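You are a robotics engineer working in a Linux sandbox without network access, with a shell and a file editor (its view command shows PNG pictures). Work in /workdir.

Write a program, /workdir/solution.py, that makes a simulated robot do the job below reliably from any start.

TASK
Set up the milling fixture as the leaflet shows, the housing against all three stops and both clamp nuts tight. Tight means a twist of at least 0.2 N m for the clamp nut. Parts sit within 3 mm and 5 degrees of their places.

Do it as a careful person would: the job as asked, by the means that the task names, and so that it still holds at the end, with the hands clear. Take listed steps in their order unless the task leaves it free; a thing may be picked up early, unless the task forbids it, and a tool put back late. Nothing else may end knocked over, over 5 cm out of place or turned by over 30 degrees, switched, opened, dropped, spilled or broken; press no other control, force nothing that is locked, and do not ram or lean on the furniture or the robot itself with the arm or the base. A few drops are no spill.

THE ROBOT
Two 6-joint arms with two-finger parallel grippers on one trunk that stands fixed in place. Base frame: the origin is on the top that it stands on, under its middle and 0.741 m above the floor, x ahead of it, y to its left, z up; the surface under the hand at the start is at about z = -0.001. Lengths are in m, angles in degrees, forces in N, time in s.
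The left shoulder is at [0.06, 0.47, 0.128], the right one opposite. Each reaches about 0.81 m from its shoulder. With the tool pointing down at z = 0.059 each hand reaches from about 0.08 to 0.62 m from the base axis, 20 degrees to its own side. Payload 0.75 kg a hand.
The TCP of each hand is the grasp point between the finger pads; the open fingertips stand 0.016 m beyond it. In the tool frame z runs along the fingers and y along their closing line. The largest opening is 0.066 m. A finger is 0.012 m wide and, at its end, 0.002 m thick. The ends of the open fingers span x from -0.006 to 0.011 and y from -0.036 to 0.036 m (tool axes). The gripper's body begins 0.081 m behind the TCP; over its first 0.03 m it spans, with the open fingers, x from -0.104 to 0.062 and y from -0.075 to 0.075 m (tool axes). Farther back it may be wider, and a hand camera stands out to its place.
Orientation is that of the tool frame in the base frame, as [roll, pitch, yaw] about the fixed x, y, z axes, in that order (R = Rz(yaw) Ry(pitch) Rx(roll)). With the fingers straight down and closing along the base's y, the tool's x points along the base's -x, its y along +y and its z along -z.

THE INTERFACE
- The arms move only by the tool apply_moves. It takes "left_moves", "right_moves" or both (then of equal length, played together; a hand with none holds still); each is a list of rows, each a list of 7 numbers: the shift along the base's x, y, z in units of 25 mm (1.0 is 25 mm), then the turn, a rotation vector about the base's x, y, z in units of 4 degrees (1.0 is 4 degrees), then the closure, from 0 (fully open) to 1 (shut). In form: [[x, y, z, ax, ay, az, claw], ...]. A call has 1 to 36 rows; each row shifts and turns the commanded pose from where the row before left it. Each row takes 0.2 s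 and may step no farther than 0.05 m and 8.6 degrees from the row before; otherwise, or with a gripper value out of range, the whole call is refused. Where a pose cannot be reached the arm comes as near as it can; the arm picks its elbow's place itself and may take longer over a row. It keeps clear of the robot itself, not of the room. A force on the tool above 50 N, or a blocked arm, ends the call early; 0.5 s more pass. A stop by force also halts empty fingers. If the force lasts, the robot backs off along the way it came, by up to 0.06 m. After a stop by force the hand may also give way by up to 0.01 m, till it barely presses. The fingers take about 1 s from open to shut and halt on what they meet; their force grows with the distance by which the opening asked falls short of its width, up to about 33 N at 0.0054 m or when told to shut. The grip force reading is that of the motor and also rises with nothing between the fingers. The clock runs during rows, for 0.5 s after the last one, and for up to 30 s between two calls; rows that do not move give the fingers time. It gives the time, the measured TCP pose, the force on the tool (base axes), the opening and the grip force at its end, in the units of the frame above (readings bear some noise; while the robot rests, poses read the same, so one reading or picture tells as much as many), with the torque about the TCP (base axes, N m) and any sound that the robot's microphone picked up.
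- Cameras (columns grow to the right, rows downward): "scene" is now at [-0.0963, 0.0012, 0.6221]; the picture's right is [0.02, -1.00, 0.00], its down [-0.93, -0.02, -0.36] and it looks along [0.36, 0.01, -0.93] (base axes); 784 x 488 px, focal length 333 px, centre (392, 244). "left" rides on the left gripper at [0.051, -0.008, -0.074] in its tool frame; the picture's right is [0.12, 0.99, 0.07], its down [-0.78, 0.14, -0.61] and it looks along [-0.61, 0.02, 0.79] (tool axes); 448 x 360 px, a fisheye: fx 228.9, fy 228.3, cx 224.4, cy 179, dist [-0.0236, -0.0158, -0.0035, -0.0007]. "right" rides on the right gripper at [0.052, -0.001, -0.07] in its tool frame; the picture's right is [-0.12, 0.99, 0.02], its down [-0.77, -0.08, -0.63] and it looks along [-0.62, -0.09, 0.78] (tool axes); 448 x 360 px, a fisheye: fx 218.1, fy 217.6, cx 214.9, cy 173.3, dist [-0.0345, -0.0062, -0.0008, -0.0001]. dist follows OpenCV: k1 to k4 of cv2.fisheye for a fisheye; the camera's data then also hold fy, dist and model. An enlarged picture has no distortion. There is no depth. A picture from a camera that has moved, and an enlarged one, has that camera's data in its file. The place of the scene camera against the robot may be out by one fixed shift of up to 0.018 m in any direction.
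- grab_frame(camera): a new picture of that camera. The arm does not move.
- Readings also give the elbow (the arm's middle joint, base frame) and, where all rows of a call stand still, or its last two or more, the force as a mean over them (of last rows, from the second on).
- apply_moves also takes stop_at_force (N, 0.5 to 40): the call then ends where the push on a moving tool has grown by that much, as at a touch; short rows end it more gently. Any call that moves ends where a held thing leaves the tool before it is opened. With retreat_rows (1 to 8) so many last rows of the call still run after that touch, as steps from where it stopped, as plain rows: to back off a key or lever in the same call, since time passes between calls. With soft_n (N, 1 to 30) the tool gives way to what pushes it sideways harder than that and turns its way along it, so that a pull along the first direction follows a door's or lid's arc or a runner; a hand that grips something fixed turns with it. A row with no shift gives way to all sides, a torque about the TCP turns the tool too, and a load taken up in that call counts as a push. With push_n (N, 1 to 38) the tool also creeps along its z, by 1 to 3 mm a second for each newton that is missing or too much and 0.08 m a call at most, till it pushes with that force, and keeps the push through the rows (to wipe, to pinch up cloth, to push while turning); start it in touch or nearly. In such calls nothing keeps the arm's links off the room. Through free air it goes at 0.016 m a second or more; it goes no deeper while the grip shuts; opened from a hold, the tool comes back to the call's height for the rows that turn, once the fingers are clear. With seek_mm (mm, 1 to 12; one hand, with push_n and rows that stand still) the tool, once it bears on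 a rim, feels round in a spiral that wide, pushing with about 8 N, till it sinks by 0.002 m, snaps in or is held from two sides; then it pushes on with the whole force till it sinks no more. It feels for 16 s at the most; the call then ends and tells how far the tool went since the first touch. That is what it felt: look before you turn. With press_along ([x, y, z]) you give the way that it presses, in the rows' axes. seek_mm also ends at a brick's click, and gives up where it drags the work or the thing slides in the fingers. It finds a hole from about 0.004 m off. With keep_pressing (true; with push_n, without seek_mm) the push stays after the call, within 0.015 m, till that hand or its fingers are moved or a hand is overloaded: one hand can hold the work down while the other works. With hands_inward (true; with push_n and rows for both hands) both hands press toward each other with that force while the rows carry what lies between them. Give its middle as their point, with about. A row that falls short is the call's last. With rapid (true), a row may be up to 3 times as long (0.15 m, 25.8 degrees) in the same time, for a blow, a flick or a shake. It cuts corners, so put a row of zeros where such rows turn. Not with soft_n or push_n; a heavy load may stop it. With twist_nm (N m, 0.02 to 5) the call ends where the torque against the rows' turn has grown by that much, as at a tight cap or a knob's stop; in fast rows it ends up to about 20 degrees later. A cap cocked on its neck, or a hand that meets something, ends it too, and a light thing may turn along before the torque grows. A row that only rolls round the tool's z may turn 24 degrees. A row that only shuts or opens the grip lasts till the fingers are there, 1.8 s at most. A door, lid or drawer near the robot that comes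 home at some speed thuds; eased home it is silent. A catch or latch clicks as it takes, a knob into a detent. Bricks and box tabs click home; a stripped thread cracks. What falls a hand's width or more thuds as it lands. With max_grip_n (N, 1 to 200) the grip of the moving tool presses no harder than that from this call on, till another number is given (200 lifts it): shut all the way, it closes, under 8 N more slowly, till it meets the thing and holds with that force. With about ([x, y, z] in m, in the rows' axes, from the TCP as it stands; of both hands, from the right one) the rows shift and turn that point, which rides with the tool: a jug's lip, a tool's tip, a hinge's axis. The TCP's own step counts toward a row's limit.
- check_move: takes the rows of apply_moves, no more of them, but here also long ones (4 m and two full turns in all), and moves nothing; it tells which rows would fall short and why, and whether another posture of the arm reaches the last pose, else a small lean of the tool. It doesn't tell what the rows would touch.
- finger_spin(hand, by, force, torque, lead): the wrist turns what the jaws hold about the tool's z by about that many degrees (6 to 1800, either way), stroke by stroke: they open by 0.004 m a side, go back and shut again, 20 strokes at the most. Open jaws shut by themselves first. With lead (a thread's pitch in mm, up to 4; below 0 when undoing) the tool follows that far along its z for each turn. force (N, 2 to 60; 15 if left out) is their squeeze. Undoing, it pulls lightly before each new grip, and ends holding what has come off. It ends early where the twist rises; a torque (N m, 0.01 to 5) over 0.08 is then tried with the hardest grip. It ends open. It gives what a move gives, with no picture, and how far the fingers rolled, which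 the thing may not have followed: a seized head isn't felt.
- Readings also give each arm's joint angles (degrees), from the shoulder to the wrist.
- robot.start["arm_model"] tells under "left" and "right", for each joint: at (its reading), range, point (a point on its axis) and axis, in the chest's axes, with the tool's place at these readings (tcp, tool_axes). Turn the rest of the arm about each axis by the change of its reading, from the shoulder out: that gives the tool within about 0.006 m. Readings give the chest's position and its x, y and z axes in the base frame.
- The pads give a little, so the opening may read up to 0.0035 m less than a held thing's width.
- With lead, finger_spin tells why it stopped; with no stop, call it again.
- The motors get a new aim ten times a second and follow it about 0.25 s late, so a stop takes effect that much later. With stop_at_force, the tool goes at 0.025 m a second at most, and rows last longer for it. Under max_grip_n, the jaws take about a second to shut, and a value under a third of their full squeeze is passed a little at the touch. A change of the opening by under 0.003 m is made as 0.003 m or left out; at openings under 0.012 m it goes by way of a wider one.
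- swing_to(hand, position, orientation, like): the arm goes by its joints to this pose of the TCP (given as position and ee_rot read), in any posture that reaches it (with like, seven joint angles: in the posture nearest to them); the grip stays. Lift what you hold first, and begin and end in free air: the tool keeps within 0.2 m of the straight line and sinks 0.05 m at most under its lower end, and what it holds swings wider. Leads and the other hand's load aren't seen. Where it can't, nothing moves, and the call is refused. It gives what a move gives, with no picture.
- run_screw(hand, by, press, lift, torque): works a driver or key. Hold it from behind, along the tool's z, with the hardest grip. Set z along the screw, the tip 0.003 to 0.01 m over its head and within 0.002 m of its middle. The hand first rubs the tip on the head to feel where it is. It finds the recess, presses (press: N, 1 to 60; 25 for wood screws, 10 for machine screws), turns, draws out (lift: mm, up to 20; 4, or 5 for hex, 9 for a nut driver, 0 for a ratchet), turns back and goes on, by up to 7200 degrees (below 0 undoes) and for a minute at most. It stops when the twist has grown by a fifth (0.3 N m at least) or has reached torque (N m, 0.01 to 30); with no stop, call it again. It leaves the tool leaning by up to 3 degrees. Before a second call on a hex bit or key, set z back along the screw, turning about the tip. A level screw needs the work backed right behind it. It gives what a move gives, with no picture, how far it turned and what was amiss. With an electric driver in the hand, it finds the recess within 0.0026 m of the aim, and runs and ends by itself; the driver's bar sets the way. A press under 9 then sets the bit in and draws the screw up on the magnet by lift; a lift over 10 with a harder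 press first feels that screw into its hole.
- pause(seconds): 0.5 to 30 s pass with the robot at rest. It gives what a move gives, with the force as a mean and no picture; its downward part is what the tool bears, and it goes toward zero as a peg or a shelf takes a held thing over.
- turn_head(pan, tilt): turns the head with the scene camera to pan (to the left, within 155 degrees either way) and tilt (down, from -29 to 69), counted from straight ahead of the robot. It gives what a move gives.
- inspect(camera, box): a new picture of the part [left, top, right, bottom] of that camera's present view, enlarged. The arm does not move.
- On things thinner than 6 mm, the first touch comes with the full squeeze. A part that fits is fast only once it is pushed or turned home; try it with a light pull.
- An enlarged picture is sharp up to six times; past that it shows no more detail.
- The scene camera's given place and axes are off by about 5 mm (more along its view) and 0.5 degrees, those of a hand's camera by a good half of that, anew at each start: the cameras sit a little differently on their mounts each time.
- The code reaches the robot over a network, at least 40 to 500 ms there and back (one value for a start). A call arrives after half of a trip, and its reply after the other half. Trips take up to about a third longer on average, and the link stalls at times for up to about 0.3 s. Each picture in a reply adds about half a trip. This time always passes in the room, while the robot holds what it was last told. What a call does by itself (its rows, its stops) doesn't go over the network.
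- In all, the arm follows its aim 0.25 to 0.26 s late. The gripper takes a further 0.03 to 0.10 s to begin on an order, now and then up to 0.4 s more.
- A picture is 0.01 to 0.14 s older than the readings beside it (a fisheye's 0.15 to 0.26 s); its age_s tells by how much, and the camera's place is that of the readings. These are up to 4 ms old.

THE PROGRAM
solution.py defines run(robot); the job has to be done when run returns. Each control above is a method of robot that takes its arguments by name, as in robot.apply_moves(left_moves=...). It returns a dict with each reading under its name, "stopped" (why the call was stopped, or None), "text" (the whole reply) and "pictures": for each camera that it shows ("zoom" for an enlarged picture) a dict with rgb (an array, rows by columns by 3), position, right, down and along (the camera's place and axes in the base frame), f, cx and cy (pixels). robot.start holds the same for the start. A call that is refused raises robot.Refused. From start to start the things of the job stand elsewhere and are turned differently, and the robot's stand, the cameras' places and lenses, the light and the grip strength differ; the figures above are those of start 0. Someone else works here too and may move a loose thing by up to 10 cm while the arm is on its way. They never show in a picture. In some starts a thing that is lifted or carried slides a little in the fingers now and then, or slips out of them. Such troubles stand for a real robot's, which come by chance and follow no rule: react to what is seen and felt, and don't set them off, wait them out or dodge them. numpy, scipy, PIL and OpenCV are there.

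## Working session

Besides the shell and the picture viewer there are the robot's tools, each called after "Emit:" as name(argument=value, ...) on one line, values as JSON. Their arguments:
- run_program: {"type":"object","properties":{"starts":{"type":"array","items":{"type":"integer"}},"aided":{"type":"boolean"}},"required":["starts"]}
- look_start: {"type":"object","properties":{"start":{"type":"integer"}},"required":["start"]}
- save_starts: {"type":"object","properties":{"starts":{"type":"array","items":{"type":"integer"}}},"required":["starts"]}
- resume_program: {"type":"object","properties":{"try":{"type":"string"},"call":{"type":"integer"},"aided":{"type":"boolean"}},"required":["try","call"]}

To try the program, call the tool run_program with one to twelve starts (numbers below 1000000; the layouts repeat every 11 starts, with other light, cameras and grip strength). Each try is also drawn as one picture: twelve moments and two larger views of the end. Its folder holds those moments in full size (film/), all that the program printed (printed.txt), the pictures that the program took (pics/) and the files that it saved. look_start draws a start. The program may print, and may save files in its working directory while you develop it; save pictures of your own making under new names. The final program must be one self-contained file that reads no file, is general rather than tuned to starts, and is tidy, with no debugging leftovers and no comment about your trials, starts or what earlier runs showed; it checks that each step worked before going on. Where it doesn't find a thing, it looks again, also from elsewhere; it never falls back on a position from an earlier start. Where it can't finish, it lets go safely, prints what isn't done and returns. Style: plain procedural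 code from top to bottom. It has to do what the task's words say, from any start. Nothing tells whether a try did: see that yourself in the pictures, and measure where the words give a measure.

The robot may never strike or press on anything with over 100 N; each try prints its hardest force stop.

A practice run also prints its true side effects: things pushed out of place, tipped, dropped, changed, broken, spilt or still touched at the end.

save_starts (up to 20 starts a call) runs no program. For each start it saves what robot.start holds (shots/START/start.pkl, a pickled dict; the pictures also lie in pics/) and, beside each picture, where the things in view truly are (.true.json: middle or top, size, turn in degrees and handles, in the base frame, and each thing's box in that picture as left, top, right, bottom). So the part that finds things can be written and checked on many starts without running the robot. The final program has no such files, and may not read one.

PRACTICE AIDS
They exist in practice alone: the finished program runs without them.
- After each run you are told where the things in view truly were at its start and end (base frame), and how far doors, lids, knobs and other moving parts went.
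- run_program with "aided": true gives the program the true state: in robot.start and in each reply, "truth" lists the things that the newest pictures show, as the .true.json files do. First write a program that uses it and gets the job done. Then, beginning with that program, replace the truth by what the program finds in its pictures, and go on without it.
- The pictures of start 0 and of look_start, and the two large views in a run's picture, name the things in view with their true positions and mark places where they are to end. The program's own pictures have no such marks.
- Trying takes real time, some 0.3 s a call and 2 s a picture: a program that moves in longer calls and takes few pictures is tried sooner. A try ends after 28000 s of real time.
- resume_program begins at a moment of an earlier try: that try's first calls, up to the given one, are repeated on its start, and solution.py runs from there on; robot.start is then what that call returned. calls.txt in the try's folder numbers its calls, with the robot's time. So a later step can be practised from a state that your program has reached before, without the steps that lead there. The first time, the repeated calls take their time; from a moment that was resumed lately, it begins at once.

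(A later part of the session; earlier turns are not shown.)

```bash
cd /workdir && cat src/a_base.py src/b_shapes.py src/c_arm.py
```

```text
"""Set up the milling fixture as the leaflet shows.

Lengths are in mm and angles in degrees; poses are 4x4 matrices in the base frame.
Shapes are given at nominal size; their common scale is measured at each start.
"""
import itertools

import cv2
import numpy as np
from numpy.linalg import inv, norm
from scipy import ndimage
from scipy.optimize import least_squares
from scipy.spatial.transform import Rotation
from scipy.stats import theilslopes

DEG = np.pi / 180
UP = np.array([0.0, 0.0, 1.0])


# ---------------------------------------------------------------- poses

def rot_x(angle):
    c, s = np.cos(angle * DEG), np.sin(angle * DEG)
    return np.array([[1, 0, 0], [0, c, -s], [0, s, c]])


def rot_y(angle):
    c, s = np.cos(angle * DEG), np.sin(angle * DEG)
    return np.array([[c, 0, s], [0, 1, 0], [-s, 0, c]])


def rot_z(angle):
    c, s = np.cos(angle * DEG), np.sin(angle * DEG)
    return np.array([[c, -s, 0], [s, c, 0], [0, 0, 1]])


def pose(position=(0, 0, 0), rotation=np.eye(3)):
    T = np.eye(4)
    T[:3, :3], T[:3, 3] = rotation, position
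    return T


def from_vector(v):
    return pose(v[:3], cv2.Rodrigues(np.asarray(v[3:6], float) * DEG)[0])


def to_vector(T):
    return np.r_[T[:3, 3], Rotation.from_matrix(T[:3, :3]).as_rotvec() / DEG]


def apply(T, points):
    return np.asarray(points, float) @ T[:3, :3].T + T[:3, 3]


def shifted(T, step):
    return pose(T[:3, 3] + step, T[:3, :3])


def unit(v):
    return v / (norm(v, axis=-1, keepdims=True) + 1e-12)


def angle_between(a, b):
    return np.arccos(np.clip(unit(a) @ unit(b), -1, 1)) / DEG


def heading(v):
    return np.arctan2(v[1], v[0]) / DEG


def wrapped(angle):
    return (angle + 180) % 360 - 180
# ---------------------------------------------------------------- shapes

def ring(radius, z, x=0.0, y=0.0):
    turn = np.arange(32) * np.pi / 16
    return np.c_[x + radius * np.cos(turn), y + radius * np.sin(turn), np.full(32, z)]


def oblong(x0, x1, y0, y1, z):
    return np.array([(x0, y0, z), (x1, y0, z), (x1, y1, z), (x0, y1, z)], float)


def edge_points(a, b, normal, other, spacing):
    """Rows of point, direction and the normals of the two faces that meet along the edge from a to b."""
    count = max(1, round(norm(b - a) / spacing))
    return [np.r_[a + (b - a) * t, unit(b - a), normal, other] for t in (np.arange(count) + .5) / count]


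def solid(*outlines, spacing=2.0):
    """A convex body through the given outlines: its faces and points along its edges."""
    outlines = np.array(outlines, float)
    middle = outlines.mean((0, 1))
    ahead = np.roll(outlines, -1, 1)
    sides = unit(np.cross(ahead[1:] - outlines[:-1], outlines[1:] - ahead[:-1]))
    caps = [np.broadcast_to(unit(np.cross(o[1] - o[0], o[2] - o[1])), (1, *o.shape)) for o in outlines[[0, -1]]]
    normals, anchors = np.concatenate([caps[0], sides, caps[1]]), np.concatenate([outlines[:1], outlines])
    normals = normals * np.sign(((anchors - middle) * normals).sum(-1, keepdims=True))
    edges = []
    for i, j in np.ndindex(outlines.shape[:2]):
        edges += edge_points(outlines[i, j], ahead[i, j], normals[i, j], normals[i + 1, j], spacing)
        if i:
            edges += edge_points(outlines[i - 1, j], outlines[i, j], normals[i, j - 1], normals[i, j], spacing)
    corners = outlines.reshape(-1, 3)
    normals = np.unique(normals.reshape(-1, 3).round(6), axis=0)
    return {"normals": normals, "offsets": (corners @ normals.T).max(0), "edges": np.array(edges),
            "corners": corners, "middle": middle, "radius": norm(corners - middle, axis=1).max()}


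def turned(*profile, x=0.0, y=0.0):
    return solid(*[ring(radius, z, x, y) for radius, z in profile])


def cuboid(x0, x1, y0, y1, z0, z1, spacing=2.0):
    return solid(oblong(x0, x1, y0, y1, z0), oblong(x0, x1, y0, y1, z1), spacing=spacing)


def mark(outline, normal=UP):
    """The edge of a bore or a label on a face."""
    return np.array([row for a, b in zip(outline, np.roll(outline, -1, 0)) for row in edge_points(a, b, normal, 0 * UP, 2)])


def shape(solids, marks=(), **facts):
    """A part's solids with the facts about it.

    spots: points and their colours; grips: places along x where it can be held; grip_height: how low the fingertips
    go; waist: the height at which it is held aslant; tumbles: the turns about y at which it lies when it has fallen;
    twins: the turns after which it looks much the same.
    """
    corners = np.concatenate([s["corners"] for s in solids])
    facts = {"grips": [0], "tumbles": [], "twins": [], "round": False, "pegged": False, **facts}
    return dict(facts, solids=solids, edges=np.concatenate([s["edges"] for s in solids] + list(marks)), corners=corners,
                middle=(corners.min(0) + corners.max(0)) / 2, size=norm(np.ptp(corners, axis=0)))


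def shank(y=0.0):
    return turned((3.9, -13), (4.87, -12), (4.87, 0), y=y)


def pin(colour, *profile):
    radius, height = np.max(profile, axis=0)
    return shape([turned(*profile), shank()], spots=[((0, 0, height - 2), colour)], width=2 * radius,
                 round=True, pegged=True, grip_height=max(2.7, height - 18), waist=max(6, height - 14), tumbles=[90, 180])


PLATE_HEIGHT, RACK_HEIGHT, SHANK_LENGTH = 22, 20, 13
STUD_TOP, NUT_TRAVEL, PITCH = 63, 7, 1.25
TIGHT, MOST_TWIST = 0.2, 0.6
HOLE_RADIUS = 5.17
# The plate's frame lies in the middle of its top, x to the right and y away as seen from its front.
HOLES = np.array([(x, y, 0) for x, y in (
    (-38, 18), (-38, -18), (38, 0), (-34, 38), (34, 38), (-60, -21), (-118, 0), (118, 0),
    (70, -48), (94, -48), (-82, 48), (82, 48), (-82, -48), (0, -48))], float)
# Middle and leeway of brightness, red against green and green against blue, counted from the plate's grey.
COLOURS = {"gold": ((-.3, .23, 1.05), (.5, .22, .57)), "black": ((-.9, 0, 0), (.52, .14, .14)),
           "grey": ((0, 0, 0), (.38, .09, .12)), "white": ((.5, 0, 0), (.6, .08, .1)),
           "red": ((-.45, .92, .13), (.6, .5, .55)), "blue": ((-.43, -.1, -.68), (.45, .25, .38))}
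STRAP_SIDE = np.array([(-46, 0, 0), (45, 0, 0), (45, 0, 6), (29, 0, 12), (-46, 0, 12)])
LEAFLET_SIDE = np.array([(0, 0, 0), (0, 190, 0), (0, 150, 265)])
SHAPES = {
    "rest pad": pin("gold", (8, 0), (8, 11.5), (7.6, 12)),
    "stop pin": pin("black", (9.5, 0), (9.5, 21), (9.2, 22.6), (8.5, 24.4), (7.5, 26)),
    "heel post": pin("grey", (8, 0), (8, 41), (7, 42)),
    "housing": shape([cuboid(-50, 50, -28, 28, 0, 30, 3)],
                     [mark(ring(15, 30, -10)), mark(oblong(12, 33, -6, 6, 30)),
                      mark(ring(4.25, 30, 22, 14)[::2]), mark(ring(4.25, 30, 22, -14)[::2])],
                     spots=[((22.5, 0, 30), "blue")], width=56, grip_height=12),
    "setting block": shape([cuboid(-10.8, 10.8, -19.8, -.2, 15.9, 27.8), cuboid(-10.8, 10.8, -19.8, 19.8, 0, 15.9),
                            shank(-12), shank(12)], [mark(oblong(-10, 10, 1, 19, 16))],
                           spots=[((0, -10, 24), "red")], width=40, pegged=True, grip_height=4, waist=9, tumbles=[90, -90]),
    "strap": shape([solid(STRAP_SIDE - [0, 12, 0], STRAP_SIDE + [0, 12, 0], spacing=2.5)],
                   [mark(ring(5.5, 12)[::2]), mark(ring(5.5, 0)[::2], -UP)],
                   spots=[((x, 0, 8), "black") for x in (-36, -18, 18)], width=24,
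                   grips=[0, -20, 20, -36, 36], grip_height=2.7, twins=[rot_z(180)]),
    "nut": shape([turned((14, 5), (14, 14.2), (13.2, 15)), turned((8, 0), (8, 5))], [mark(ring(4.75, 15))],
                 spots=[(spot, "white") for spot in ring(9, 15)[::11]], width=28,
                 round=True, grip_height=3.5, waist=9.5, tumbles=[90, 180], twins=[rot_y(180)]),
    "leaflet": shape([solid(LEAFLET_SIDE - [210, 0, 0], LEAFLET_SIDE + [210, 0, 0], spacing=10)],
                     spots=[((x, 23, 40), "white") for x in (-182, 182)]),
    "plate": shape([cuboid(-140, 140, -70, 70, -PLATE_HEIGHT, 0, 6)]
                   + [turned((5, 0), (5, 51), (4, 53), x=x) for x in (-82, 82)]
                   + [turned((3.9, 53), (3.9, 59.5), (2.7, STUD_TOP), x=x) for x in (-82, 82)],
                   [mark(ring(HOLE_RADIUS, 0, x, y)) for x, y, _ in HOLES] + [mark(oblong(-140, -100, -70, -62, 0))],
                   spots=[((-120, -66, 0), "red")]),
}
# The leaflet's steps in their order: each part and its seat in the plate's frame (x, y, z, turn).
# A nut's seat is where its thread takes.
STEPS = ([("rest pad", (*hole, 0)) for hole in HOLES[:3]] + [("stop pin", (*hole, 0)) for hole in HOLES[3:6]]
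         + [("housing", (-.5, .5, 12, 0))] + [("heel post", (*hole, 0)) for hole in HOLES[6:8]]
         + [("setting block", (82, -48, 0, -90)), ("strap", (-82, 0, 42, 0)), ("strap", (82, 0, 42, 180)),
            ("nut", (82, 0, 61, 0)), ("nut", (-82, 0, 61, 0))])

# The mast and the feet of the arms, in the base frame.
MAST = [turned((50, 0), (50, 45)), turned((32, 45), (32, 110)),
        solid(oblong(-22, 22, -22, 22, 110), oblong(-118, -74, -22, 22, 470), spacing=99)]
ARM_FOOT = [cuboid(-215, 102, -102, 102, -10, 8, 99), cuboid(-170, 0, -55, 55, 8, 80, 99),
            turned((80, 8), (80, 80)), turned((60, 80), (60, 170))]
FLOOR = [cuboid(-60, 60, -60, 60, -20, 0, 99)]

# The gripper in the tool's frame. A finger is given as on the +y side with the jaws shut.
WIDEST = 66
FINGERTIPS = np.array([3.5, 0, 16.2])
PADS = FINGERTIPS - 5 * UP
FINGER_END = (oblong(-1.4, 8.5, 0, 1.55, 16.2), oblong(-15.8, 16.8, 3.95, 19.6, -25))
FINGER_ROOT = (oblong(-19, 20, 4, 23, -25), oblong(-28, 31, 4, 27, -38), oblong(-28, 31, 4, 27, -81))

HAND = [(oblong(*sides, z0), oblong(*sides, z1)) for *sides, z0, z1 in (
    (20, 66, -28, 28, -66, -105), (-28, 28, -75, 75, -81, -105), (-112, 0, -36, 36, -98, -145), (-35, 35, -40, 40, -105, -230))]


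def fingers(width, sections):
    return [solid(*(np.array(outlines) + [0, width / 2, 0]) * [1, side, 1], spacing=1.0)
            for outlines in sections for side in (1, -1)]


def scaled(T, scale):
    return pose(T[:3, 3], T[:3, :3] * scale)
# ---------------------------------------------------------------- the arms

# Joints: waist, shoulder from the vertical, elbow from straight, forearm roll, wrist pitch, wrist roll.
JOINT_LOW = np.array([-150, -80, 22, -100, 14, -170])
JOINT_HIGH = np.array([150, 78, 160, 100, 120, 170])
ELBOW_BACK = np.array([-78, 0, 300])
# Spread of an arm's errors: joint zeros, joint flex per N m, place of its foot, seat of its camera.
ERROR_SPREAD = np.array([3, 2, 2, 4, 3, 3, 0, .08, .15, .3, .4, 0,
                         3, 3, 3, .3, .3, .1, 3.5, 3, 4.5, .35, .35, .35])


def forward(arm, q):
    waist = rot_z(q[0])
    forearm = waist @ rot_y(q[1] + q[2])
    tool = forearm @ rot_z(q[3]) @ rot_y(q[4]) @ rot_z(q[5])
    links = np.column_stack([(waist @ rot_y(q[1]))[:, 2], forearm[:, 2], tool[:, 2]])
    return pose(arm["shoulder"] + links @ arm["links"], tool)


def inverse(arm, T):
    upper, fore, hand = arm["links"]
    wrist = T[:3, 3] - hand * T[:3, 2] - arm["shoulder"]
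    elbow = np.arccos(np.clip((wrist @ wrist - upper ** 2 - fore ** 2) / (2 * upper * fore), -1, 1))
    lean = np.arctan2(norm(wrist[:2]), wrist[2]) - np.arctan2(fore * np.sin(elbow), upper + fore * np.cos(elbow))
    M = (rot_z(heading(wrist)) @ rot_y((lean + elbow) / DEG)).T @ T[:3, :3]
    return np.array([heading(wrist) * DEG, lean, elbow, np.arctan2(M[1, 2], M[0, 2]),
                     np.arccos(np.clip(M[2, 2], -1, 1)), np.arctan2(M[2, 1], -M[2, 0])]) / DEG


def weight_torques(q):
    """Rough torque of the arm's own weight on each joint, in N m."""
    forearm = rot_y(q[1] + q[2])
    rolled = forearm @ rot_z(q[3])
    hand = (rolled @ rot_y(q[4]))[:, 2]
    wrist = 0.8 * np.array([-hand[1], hand[0], 0])
    elbow = wrist[1] + 4.0 * forearm[0, 2]
    return np.array([0, elbow + 6.5 * np.sin(q[1] * DEG), elbow, wrist @ forearm[:, 2], wrist @ rolled[:, 1], 0])


def true_pose(arm, q, errors):
    return from_vector(errors[12:18]) @ forward(arm, q + errors[:6] + errors[6:12] * weight_torques(q))


def joints_for(arm, T):
    """The joint readings at which the tool truly stands at T."""
    errors = arm["errors"]
    q = inverse(arm, inv(from_vector(errors[12:18])) @ T) - errors[:6]
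    q[5] = wrapped(q[5])
    return q - errors[6:12] * weight_torques(q)


def leeway(arm, T):
    """Roughly the degrees by which the arm at T stays within its joints' range and its elbow off the wall."""
    q = joints_for(arm, T)
    waist, shoulder = (q + arm["errors"][:6])[:2]
    elbow = arm["shoulder"] + rot_z(waist) @ rot_y(shoulder) @ ELBOW_BACK
    return min((q - JOINT_LOW).min(), (JOINT_HIGH - q).min(), (apply(inv(arm["wall"]), elbow)[1] - 10) / 5)


def tool_pose(arm):
    return true_pose(arm, arm["joints"], arm["errors"])


def camera_seat(arm):
    return from_vector(arm["errors"][18:]) @ arm["mount"]


def read_pose(reading, side):
    turn = Rotation.from_euler("xyz", reading[side + "_ee_rot"], degrees=True).as_matrix()
    return pose(np.array(reading[side + "_position"]) * 1000, turn)


def given_camera(picture):
    return pose(np.array(picture["position"]) * 1000, Rotation.from_matrix(
        np.column_stack([picture["right"], picture["down"], picture["along"]])).as_matrix())


def make_arm(robot, side):
    start = robot.start
    model = start["arm_model"][side]
    points = np.array([model["point"][1], model["point"][3], model["point"][5], model["tcp"]]) * 1000
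    arm = {"robot": robot, "side": side, "shoulder": points[0] + np.array(start["chest position"]) * 1000,
           "links": norm(np.diff(points, axis=0), axis=1), "errors": np.zeros(24), "claw": 0.0,
           "wall": pose((0, -590, 0)), "offset": np.zeros(6), "lens": start["pictures"][side],
           "sights": [], "fingertips seen": [], "held": None,
           "mount": inv(read_pose(start, side)) @ given_camera(start["pictures"][side])}
    take_reading(arm, start)
    arm["command"] = forward(arm, arm["joints"] - sag(arm["joints"]))
    return arm


def take_reading(arm, reply):
    side = arm["side"]
    arm["reply"] = reply
    arm["joints"] = inverse(arm, read_pose(reply, side))
    arm["width"] = reply[side + "_grip_width"] * 1000
    arm["force"] = np.array(reply[side + "_ft_force"])


def dead_band(q):
    """How far each joint's command may lead it before friction lets it move."""
    return np.array([.3, .15, .45, .1, .1, .2]) + np.array([0, .075, 0, 0, 0, 0]) * np.abs(weight_torques(q))


def sag(q):
    return np.array([0, .15, .12, .45, 1.15, 0]) * weight_torques(q)


def strain(arm):
    """How far each joint's command leads it against friction and whatever the hand touches."""
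    return inverse(arm, arm["command"]) - arm["joints"] + sag(arm["joints"]) - arm["offset"]


def rows_for(arm, commands):
    rows = []
    for last, T in zip([arm["command"], *commands], commands):
        turn = to_vector(pose(rotation=T[:3, :3] @ last[:3, :3].T))[3:]
        rows.append([float(v) for v in (*(T - last)[:3, 3] / 25, *turn / 4, arm["claw"])])
    return rows


def play(arm, commands, touching=False, **options):
    """Send commanded poses as rows. Tells whether all of them ran."""
    for first in range(0, len(commands), 36):
        rows = rows_for(arm, commands[first:first + 36])
        try:
            reply = arm["robot"].apply_moves(**{arm["side"] + "_moves": rows}, **options)
        except arm["robot"].Refused:
            log("STOP refused")  #DBG
            return False
        arm["command"] = commands[first + len(rows) - 1]
        take_reading(arm, reply)
        if "heard" in reply["text"]: log("HEARD", reply["text"].split("heard")[1][:60])  #DBG
        if reply["stopped"] or "out of reach" in reply["text"]:
            log("STOP", arm["side"], reply["stopped"] or reply["text"].split("out of reach")[1][:150], arm["force"])  #DBG
            arm["command"] = read_pose(reply, arm["side"])
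            return False
    if not touching:
        band = dead_band(arm["joints"])
        arm["offset"] += strain(arm) - np.clip(strain(arm), -band, band)
        if np.abs(arm["offset"]).max() > 3:
            log("RESYNC", arm["offset"])  #DBG
            arm["command"], arm["offset"] = forward(arm, inverse(arm, arm["command"]) - arm["offset"]), np.zeros(6)
    return True


def route(arm, start, goal, stride):
    """Poses from start to goal that go round the shoulder and keep the wrist within its range."""
    q0, q1 = inverse(arm, start), inverse(arm, goal)
    ends = [T[:3, 3] - arm["shoulder"] for T in (start, goal)]
    c0, c1 = (np.array([norm(p[:2]), heading(p), p[2]]) for p in ends)
    for count in itertools.count(max(1, int(norm(ends[1] - ends[0]) / stride))):
        poses = [start]
        for t in np.arange(1, count + 1) / count:
            reach, azimuth, height = c0 + (c1 - c0) * t
            poses.append(pose(arm["shoulder"] + rot_z(azimuth) @ [reach, 0, height],
                              forward(arm, q0 + (q1 - q0) * t)[:3, :3]))
        steps = np.array([to_vector(inv(a) @ b) for a, b in zip(poses, poses[1:])])
        if norm(steps[:, :3], axis=1).max() <= stride and norm(steps[:, 3:], axis=1).max() <= 8.4:
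            return poses[1:]


def move(arm, goals, stride=45, rest=0, **options):
    """Go through true tool poses, allowing for the sag and the friction of the joints, then rest for some rows."""
    q, command = arm["joints"], arm["command"]
    slack = np.clip(strain(arm), -dead_band(q), dead_band(q))
    commands = []
    for goal in goals:
        target = joints_for(arm, goal)
        slack = np.where(np.abs(target - q) > 0.05, np.sign(target - q) * dead_band(target), slack)
        end = forward(arm, target + arm["offset"] + slack - sag(target))
        commands += route(arm, command, end, stride)
        q, command = target, end
    return play(arm, commands + [command] * rest, **options)


def settle(arm, goal, tolerance, point=FINGERTIPS, sunk=99):
    """Correct till a point of the tool is where the goal has it, within a tolerance sideways and one in height.

    It also ends when the point has sunk by the given depth under its goal.
    """
    for attempt in range(10):
        here = tool_pose(arm)
        miss = apply(goal, point) - apply(here, point)
        aside = miss + miss[2] * (apply(dipped(arm, here, 1), point) - apply(here, point))
        high = abs(miss[2]) / tolerance[1]
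        if max(norm(aside[:2]) / tolerance[0], high) < 1 + attempt / 12 or miss[2] > sunk:
            trace("settled", attempt, aside[:2], miss[2], "tilt", to_vector(inv(here) @ goal)[3:])  #DBG
            return True
        turn = to_vector(inv(here) @ goal)[3:]
        turn = from_vector(np.r_[point, turn - np.clip(turn, -.5, .5)]) @ pose(-point)
        step = np.clip(.8 * (miss if high > .5 else aside), -8, 8)
        if attempt == 9 or arm["force"][2] > 12 and step[2] <= 0 or not move(arm, [shifted(here @ turn, step)]):
            log("not settled", attempt, miss, arm["force"])  #DBG
            return False


def dipped(arm, T, depth):
    """The pose lowered by the shoulder alone, so that the other joints stay where friction holds them."""
    q = joints_for(arm, T)
    q[1] += depth / norm((T[:3, 3] - arm["shoulder"])[:2]) / DEG
    return true_pose(arm, q, arm["errors"])


def set_opening(arm, width):
    arm["claw"] = float(np.clip(1 - width / WIDEST, 0, 1))
    return play(arm, [arm["command"]], touching=True)


def pointing_down(position, yaw=0):
    return pose(position, rot_z(yaw) @ rot_y(180))


def parking_pose(arm):
    """High on the arm's own side, out of the scene camera's way."""
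    return pointing_down([270, 0.85 * arm["shoulder"][1], 270])
```

```bash
cd /workdir && cat src/f_world.py src/i_plan.py src/j_look.py
```

```text
# ---------------------------------------------------------------- what stands where

def placed(job, kind, T):
    return SHAPES[kind]["solids"], scaled(T, job["scale"])


def bodies(job, without=None, racks=True):
    """Everything that is known to stand in the room, as pairs of solids and their frame."""
    held = [arm["held"] for arm in job["arms"]]
    things = [thing for thing in job["things"] if not any(thing is other for other in (without, *held))]
    return ([placed(job, thing["kind"], thing["pose"]) for thing in things] + job["racks"] * racks
            + [placed(job, "plate", job["plate"]), (MAST, pose())]
            + [(ARM_FOOT, pose(arm["shoulder"] * [1, 1, 0])) for arm in job["arms"]])


def distances(points, solids, frame):
    """About how far each point lies outside a body, up to 30 mm."""
    local, gaps = apply(inv(frame), points), np.full(len(points), 30.0)
    for body in solids:
        near = ((local - body["middle"]) ** 2).sum(1) < (body["radius"] + 30) ** 2
        if near.any():
            gaps[near] = np.minimum(gaps[near], (local[near] @ body["normals"].T - body["offsets"]).max(1))
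    return gaps


def lattice(outlines, counts):
    """Points all through a body between oblong outlines."""
    a, b, c = (t.reshape(-1, 1) for t in np.meshgrid(*(np.linspace(0, 1, n) for n in counts)))
    layers = [o[0] + a * (o[1] - o[0]) + b * (o[3] - o[0]) for o in outlines]
    return np.concatenate([low + c * (high - low) for low, high in zip(layers, layers[1:])])


FINGER_POINTS = np.r_[lattice(FINGER_END, (5, 3, 9)), lattice(FINGER_ROOT, (6, 3, 4))]
HAND_POINTS = np.concatenate([lattice(part, (6, 6, 3)) for part in HAND])


def hand_gaps(job, T, width, around):
    """The room between the hand at T and the table and each body, less a margin that grows behind the fingertips."""
    finger = FINGER_POINTS + [0, width / 2, 0]
    points = np.r_[finger, finger * [1, -1, 1], HAND_POINTS]
    margin, points = .5 + .05 * (FINGERTIPS[2] - points[:, 2]), apply(T, points)
    return np.array([(gaps - margin).min() for gaps in
                     [points[:, 2] - job["table"], apply(inv(job["arms"][1]["wall"]), points)[:, 1] + 15]
                     + [distances(points, *body) for body in around]])


def clearance(job, T, width):
    return hand_gaps(job, T, width, bodies(job)).min()


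def seat_pose(job, seat):
    """A seat is a place in the plate's frame with a turn about z, and for a part that is laid down one about y."""
    return job["plate"] @ pose(np.array(seat[:3]) * job["scale"], rot_z(seat[3]) @ rot_y(sum(seat[4:])))


def upright(T):
    return T[2, 2] > .9


def shows_turn(form, T):
    return not form["round"] or abs(T[2, 2]) < .9


def floor_under(T):
    """What hides the pegs of a part that stands upright at T."""
    return [(FLOOR, T)] if upright(T) else []


def middle_of(job, kind, T):
    return apply(T, SHAPES[kind]["middle"] * job["scale"])


def resting_height(kind, pitch):
    return -(SHAPES[kind]["corners"] @ rot_y(pitch)[2]).min()


def open_steps(job):
    return [step for step in STEPS if not any(thing["done"] and thing["seat"] == step[1] for thing in job["things"])]


def lacking(job):
    """The kinds of which not all parts have been found."""
    known = [thing["kind"] for thing in job["things"]]
    return [kind for kind in dict(STEPS) if known.count(kind) < sum(step[0] == kind for step in STEPS)]
# ---------------------------------------------------------------- choosing grips and ways

# Leans of the hand against a part's axis, and the further ones that serve to raise a fallen part.
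LEANS = [0, -12, 12, -24, 24, -36, 36]
SLANTS = [side * lean for lean in (45, 54, 70, 90, 110, 126, 135, 144) for side in (-1, 1)]


def lifted_off(job, arm, T, pull):
    """Poses that lead from T up over everything on the table, and by the given distance toward an easy reach."""
    rise = max(0, job["table"] + (150 if arm["held"] else 125) - apply(T, FINGERTIPS)[2])
    straight = rise
    while straight > 0 and leeway(arm, shifted(T, UP * straight)) < 0:
        straight -= 10
    inward = (arm["shoulder"] - T[:3, 3]) * [1, 1, 0]
    return [shifted(T, UP * max(straight, 0)), shifted(T, UP * rise + unit(inward) * np.clip(norm(inward) - 290, -pull, pull))]


def travel(job, arm, goal):
    """Take the hand to a pose by the plainest way that keeps clear of everything."""
    here, around = tool_pose(arm), bodies(job)
    width = max(arm["width"], WIDEST * (1 - arm["claw"]))

    def room(T):
        return min(hand_gaps(job, T, width, around).min(), 10 * leeway(arm, T) + 25)

    enough, best = min(14, room(here) - 1, room(goal) - 1), (-np.inf, None)
    for pulls in sorted(itertools.product((0, 50, 120, 200), repeat=2), key=sum):
        way = [here, *lifted_off(job, arm, here, pulls[0]), *lifted_off(job, arm, goal, pulls[1])[::-1], goal]
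        way = [b for a, b in zip([pose()] + way, way) if np.abs(a - b).max() > .01]
        least = min((room(T) for a, b in zip(way, way[1:]) for T in route(arm, a, b, 30)), default=enough)
        best = max(best, (least, way), key=lambda entry: entry[0])
        if least >= enough:
            break
    if pulls != (0, 0): trace("travel", pulls, best[0], enough)  #DBG
    return move(arm, best[1][1:-1], 40) and move(arm, [goal], 20, rest=2)


def park(job, arm):
    if norm((tool_pose(arm) - parking_pose(arm))[:3, 3]) > 40:
        travel(job, arm, parking_pose(arm))


def grip_pose(job, kind, along, lean):
    """The tool in a part's frame, closing along its y and leaning about that line."""
    form, scale, cos, sin = SHAPES[kind], job["scale"], np.cos(lean * DEG), abs(np.sin(lean * DEG))
    if lean in SLANTS:
        return pose(UP * (form["waist"] * scale + 2 * cos), rot_y(180 + lean)) @ pose(-PADS - 2 * UP)
    return pose((along * scale, 0, form["grip_height"] * scale + 5 * (cos + sin)), rot_y(180 + lean)) @ pose(-PADS)


def opening(job, kind, spare):
    return min(WIDEST, SHAPES[kind]["width"] * job["scale"] + spare)


def awkwardness(job, arm, T, width, around):
    """What speaks against working at a tool pose: a stretched or folded arm, and things close to the hand."""
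    if min(leeway(arm, T), leeway(arm, shifted(T, UP * 45))) < 0:
        return np.inf
    q, gaps = joints_for(arm, T), hand_gaps(job, T, width, around)
    if gaps.min() < 0:
        return np.inf
    failures = sum(norm(to_vector(inv(T) @ U)) < 25 for U in job["failed"])
    return ((np.maximum(0, 12 - gaps) ** 2).sum() / 25 + (max(0, 55 - q[2]) / 15) ** 2 + (max(0, q[2] - 140) / 6) ** 2
            + (q[5] / 150) ** 4 + (q[3] / 40) ** 2 + 6 * failures)


def holds(job, thing, T, leans):
    """The ways in which either hand can hold a part that is at T."""
    kind, around, ways = thing["kind"], bodies(job, thing), []
    form = SHAPES[kind]
    around = [body for body in around if body[0] is MAST or norm((body[1] - T)[:2, 3]) < 400]
    spins = range(0, 360, 15 if form["round"] else 180)
    for arm, along, lean, spin in itertools.product(job["arms"], form["grips"], leans, spins):
        grip, held = grip_pose(job, kind, along, lean), T
        if form["round"]:
            held = T @ pose(rotation=rot_z(spin))
        elif spin:
            grip = grip @ pose(2 * FINGERTIPS * [1, 0, 0], rot_z(180))
        tool = held @ grip
        tilt = angle_between(tool[:3, 2], -UP)
        if abs(tool[2, 1]) > .1 or tilt > 56:
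            continue
        cost = awkwardness(job, arm, tool, opening(job, kind, 12), around) + (tilt / 22) ** 2 + (along / 12) ** 2
        if cost < np.inf:
            ways.append({"cost": cost, "arm": arm, "pose": held, "grip": grip,
                         "manner": (arm["side"], along, lean, 0 if form["round"] else spin)})
    return ways


def make_way(job, arm):
    for other in job["arms"]:
        if other is not arm:
            park(job, other)


def in_reach(job, hold):
    """Ask the robot, once, whether the arm gets to a hold without meeting its own body."""
    if "in reach" not in hold:
        arm, T = hold["arm"], hold["pose"] @ hold["grip"]
        make_way(job, arm)
        high, above, goal = (joints_for(arm, shifted(T, UP * height)) for height in (60, 40, -4))
        way = [*np.linspace(arm["joints"], high, 5)[1:], above, goal]
        rows = rows_for(arm, [forward(arm, q - sag(q)) for q in way])
        text = arm["robot"].check_move(**{arm["side"] + "_moves": rows})["text"]
        hold["in reach"] = str(len(rows)) not in text.split("(")[0]
        if "short" in text: trace("refused", hold["in reach"], T[:3, 3], joints_for(arm, T).round(), text[26:130])  #DBG
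    return hold["in reach"]


def best_carry(job, starts, ends, limit=np.inf):
    """The least awkward pair of holds, at the start and at the end, with the same hand and grip."""
    pairs = [(a["cost"] + b["cost"], a, b) for a in starts for b in ends if a["manner"] == b["manner"]]
    for cost, a, b in sorted(pairs, key=lambda pair: pair[0]):
        if cost < limit and in_reach(job, a) and in_reach(job, b):
            return {"cost": cost, "arm": a["arm"], "grip": a["grip"], "from": a, "to": b}
    return {"cost": np.inf}


def stroke_holds(job, thing, seat):
    """The nearer hand's holds on a nut at its seat, in the order of the longest clockwise stroke that it has room for."""
    def roll(hold):
        return joints_for(arm, hold["pose"] @ hold["grip"])[5]

    T = seat_pose(job, seat)
    arm = min(job["arms"], key=lambda arm: norm(arm["shoulder"] - T[:3, 3]))
    free = sorted((hold for hold in holds(job, thing, T, [0])
                   if hold["arm"] is arm and abs(roll(hold)) < 160 and in_reach(job, hold)), key=roll)
    return list(max(np.split(free, np.flatnonzero(np.diff([roll(hold) for hold in free]) > 20) + 1), key=len))


def stopovers(job, thing):
    """Seats at which a part can be left for another grip or the other hand; a fallen one may be laid down anew."""
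    kind, form = thing["kind"], SHAPES[thing["kind"]]
    spots = ground((60, -160), (380, 161), 20) + UP * (job["table"] + 5)
    rim = (spots[:, None] + np.r_[ring(form["size"] / 2 + 10, 0)[::2], [[0, 0, 0]]]).reshape(-1, 3)
    room = np.min([distances(rim, *body) for body in bodies(job)], axis=0).reshape(len(spots), -1).min(1)
    spots = spots[np.argsort(np.abs(spots[:, 1]) / 8 + np.abs(spots[:, 0] - 150) / 20 - room)[:12:3]]
    spots = apply(inv(job["plate"]), spots)[:, :2] / job["scale"]
    seats = [(*spot, -PLATE_HEIGHT, 0) for spot in spots]
    if form["pegged"]:
        seats = [(*hole, 0) for hole in HOLES[10:] if form["round"]]
    if not upright(thing["pose"]):
        seats += [(*spot, resting_height(kind, pitch) - PLATE_HEIGHT, yaw, pitch)
                  for spot in spots for yaw in range(0, 360, 30) for pitch in form["tumbles"] if pitch != 180]
    return [seat for seat in seats if all(other["seat"] != seat for other in job["things"])]


def plan_carry(job, thing, seat):
    """The next carry that takes a part toward its seat, straight or by a stopover; None if there is none."""
    fallen = not upright(thing["pose"])
    leans = LEANS + SLANTS * fallen
    starts = [arm["hold"] for arm in job["arms"] if arm["held"] is thing] or holds(job, thing, thing["pose"], leans)
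    stroke = stroke_holds(job, thing, seat) if thing["kind"] == "nut" else []
    ends = stroke[:max(1, len(stroke) - 14)] if thing["kind"] == "nut" else holds(job, thing, seat_pose(job, seat), leans)
    best = dict(best_carry(job, starts, ends), seat=seat)
    for stop in stopovers(job, thing) if best["cost"] > 30 + 20 * fallen else []:
        between = holds(job, thing, seat_pose(job, stop), leans)
        onward = best_carry(job, between, ends, best["cost"])["cost"]
        first = best_carry(job, starts, [dict(hold, cost=hold["cost"] + onward) for hold in between], best["cost"])
        if first["cost"] < best["cost"]:
            best = dict(first, seat=stop)
        if fallen and upright(seat_pose(job, stop)):
            ends = ends + [dict(hold, cost=hold["cost"] + onward) for hold in between]
    if best["cost"] == np.inf:
        log("NO PLAN", thing["kind"], len(starts), len(ends))  #DBG
        return None
    back = inv(seat_pose(job, best["seat"]))
    log("plan", thing["kind"], thing["pose"][:3, 3], "->", np.array(best["seat"]), best["from"]["manner"], "cost", best["cost"], *[joints_for(best["arm"], best[k]["pose"] @ best["grip"]).round() for k in ("from", "to")])  #DBG
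    return dict(best, spin=back @ best["to"]["pose"], stroke=[back @ hold["pose"] for hold in stroke])
# ---------------------------------------------------------------- close looks from the hand

def own_fingers(arm):
    return fingers(arm["width"], [FINGER_END, FINGER_ROOT]), tool_pose(arm)


def view_of(job, arm, kind, T, margin):
    corners = SHAPES[kind]["corners"] * job["scale"]
    return hand_view(arm, apply(T, box_corners(corners.min(0) - margin, corners.max(0) + margin)))


def look_at(job, arm, thing, reach):
    """Find a part that rests within reach of where it is believed to be, and note its pose.

    Tells whether it is there, and the way round that it was believed to be.
    """
    def best_fit(T):
        others, rough = [own_fingers(arm), *floor_under(T), *bodies(job, thing, racks=False)], []
        for turn in (-8, -4, 0, 4, 8) if shows_turn(form, T) else [0]:
            U = pose(T[:3, 3], rot_z(turn) @ T[:3, :3])
            scores = sweep(view, form, scaled(U, scale), others, shifts, 1)
            rough.append((scores.max(), shifted(U, shifts[scores.argmax()])))
        U = max(rough, key=lambda entry: entry[0])[1]
        return refine([(view, others)], form, U, scale, on_a_top(U, 2, 3 * shows_turn(form, U), .4), 1.5)

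    form, scale = SHAPES[thing["kind"]], job["scale"]
    view = view_of(job, arm, thing["kind"], thing["pose"], reach * .7)
    shifts, middle = ground((-reach, -reach), (reach + .1, reach + .1), 1), form["middle"] * scale
    found, score = best_fit(thing["pose"])
    log("look", thing["kind"], score, (found - thing["pose"])[:3, 3], wrapped(heading(found[:, 1]) - heading(thing["pose"][:, 1])), versus(job, thing["kind"], found))  #DBG
    for turn in form["twins"]:
        twin, twin_score = best_fit(thing["pose"] @ pose(middle, turn) @ pose(-middle))
        if twin_score > max(score, .35) + .06:
            log("TWIN", twin_score)  #DBG
            thing["pose"] = twin
            return False
    if score > .35:
        thing["pose"] = found
    else:
        forget(job, thing)
        job["doubted"].append(thing["pose"])
    return score > .35


def forget(job, thing):
    job["things"] = [other for other in job["things"] if other is not thing]


def grip_freedom(grip, shifts, turns):
    """The freedom of a part in the fingers, from its spread along and about the tool's axes."""
    axes, pads = grip[:3, :3], apply(grip, PADS)
    return np.block([[axes, np.cross(pads, axes.T).T * DEG], [0 * axes, axes]]) * np.r_[shifts, turns]


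def fit_held(view, others, form, tool, grip, scale):
    """The pose of a part that was in a grip and may have slid down or swung in it, and how well that fits."""
    def best_fit(turns, across, shifts, tilt):
        steps = np.array([x * tool[:3, 0] - z * UP for x in across for z in np.arange(-5, 14, .7)])
        rough = []
        for turn in turns:
            U = tool @ pose(PADS, rot_y(turn)) @ pose(-PADS) @ inv(grip)
            scores = sweep(view, form, scaled(U, scale), others, steps, .7) - .003 * norm(steps, axis=1)
            rough.append((scores.max(), shifted(U, steps[scores.argmax()])))
        U = max(rough, key=lambda entry: entry[0])[1]
        freedom = np.c_[grip_freedom(inv(U) @ tool, shifts, (.2, tilt, .3 * (not form["round"]))), on_a_top(U, 0, 0, 2)[:, 2]]
        return refine([(view, others)], form, U, scale, freedom, 1.3)

    slid = best_fit([0], [0], (.06, .15, .05), .3)
    swung = best_fit(range(-24, 25, 3), range(-4, 5), (.5, .3, .05), 1)
    loosely = refine([(view, others)], form, slid[0], scale, np.eye(6)[:, :3] * .6, 1.3)[1]
    trace("held", slid[1], loosely, to_vector(inv(tool) @ slid[0] @ grip), "swung", swung[1], to_vector(inv(tool) @ swung[0] @ grip), "SWUNG" * int(swung[1] > max(slid[1] + .12, loosely + .05)))  #DBG
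    return swung if swung[1] > max(slid[1] + .12, loosely + .05) else slid


def look_at_held(job, arm, resting=False):
    """See how the part sits in the fingers, before it is lifted or after. Tells whether it is still there."""
    kind, scale = arm["held"]["kind"], job["scale"]
    form = SHAPES[kind]
    view = view_of(job, arm, kind, tool_pose(arm) @ inv(arm["grip"]), 5)
    tool, others = tool_pose(arm), [own_fingers(arm), *bodies(job)]
    if resting:
        T = tool @ inv(arm["grip"])
        freedom = grip_freedom(arm["grip"], (.6, .5, .1), (.3, .3, 1 - form["round"]))
        T, score = refine([(view, others + floor_under(T))], form, T, scale, freedom, 1.2)
    else:
        T, score = fit_held(view, others, form, tool, arm["grip"], scale)
    log("held", score, to_vector(inv(tool) @ T @ arm["grip"]), versus(job, kind, T))  #DBG
    if score > .3:
        arm["grip"] = inv(T) @ tool
    return score > .3


def set_plate(job, plate):
    for thing in job["things"]:
        if thing["seat"]:
            thing["pose"] = plate @ inv(job["plate"]) @ thing["pose"]
    job["plate"] = plate


def look_at_seat(job, arm, seat):
    """Measure the plate anew from close to a seat. Tells whether it is about where it was."""
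    others = [own_fingers(arm)] + [body for body in bodies(job) if body[0] is not SHAPES["plate"]["solids"]]
    if arm["held"]:
        others.append(placed(job, arm["held"]["kind"], tool_pose(arm) @ inv(arm["grip"])))
    view = hand_view(arm, apply(job["plate"], ring(95, 0, *seat[:2]) * job["scale"]))
    plate, score = refine([(view, others)], SHAPES["plate"], job["plate"], job["scale"], on_a_top(job["plate"], 2, .5, .5), 3)
    log("plate", score, (plate - job["plate"])[:3, 3], heading(plate[:, 0]) - heading(job["plate"][:, 0]), "z", plate[2, 3] - job["table"] - 22 * job["scale"])  #DBG
    if score > .35:
        set_plate(job, plate)
    return score > .35
```

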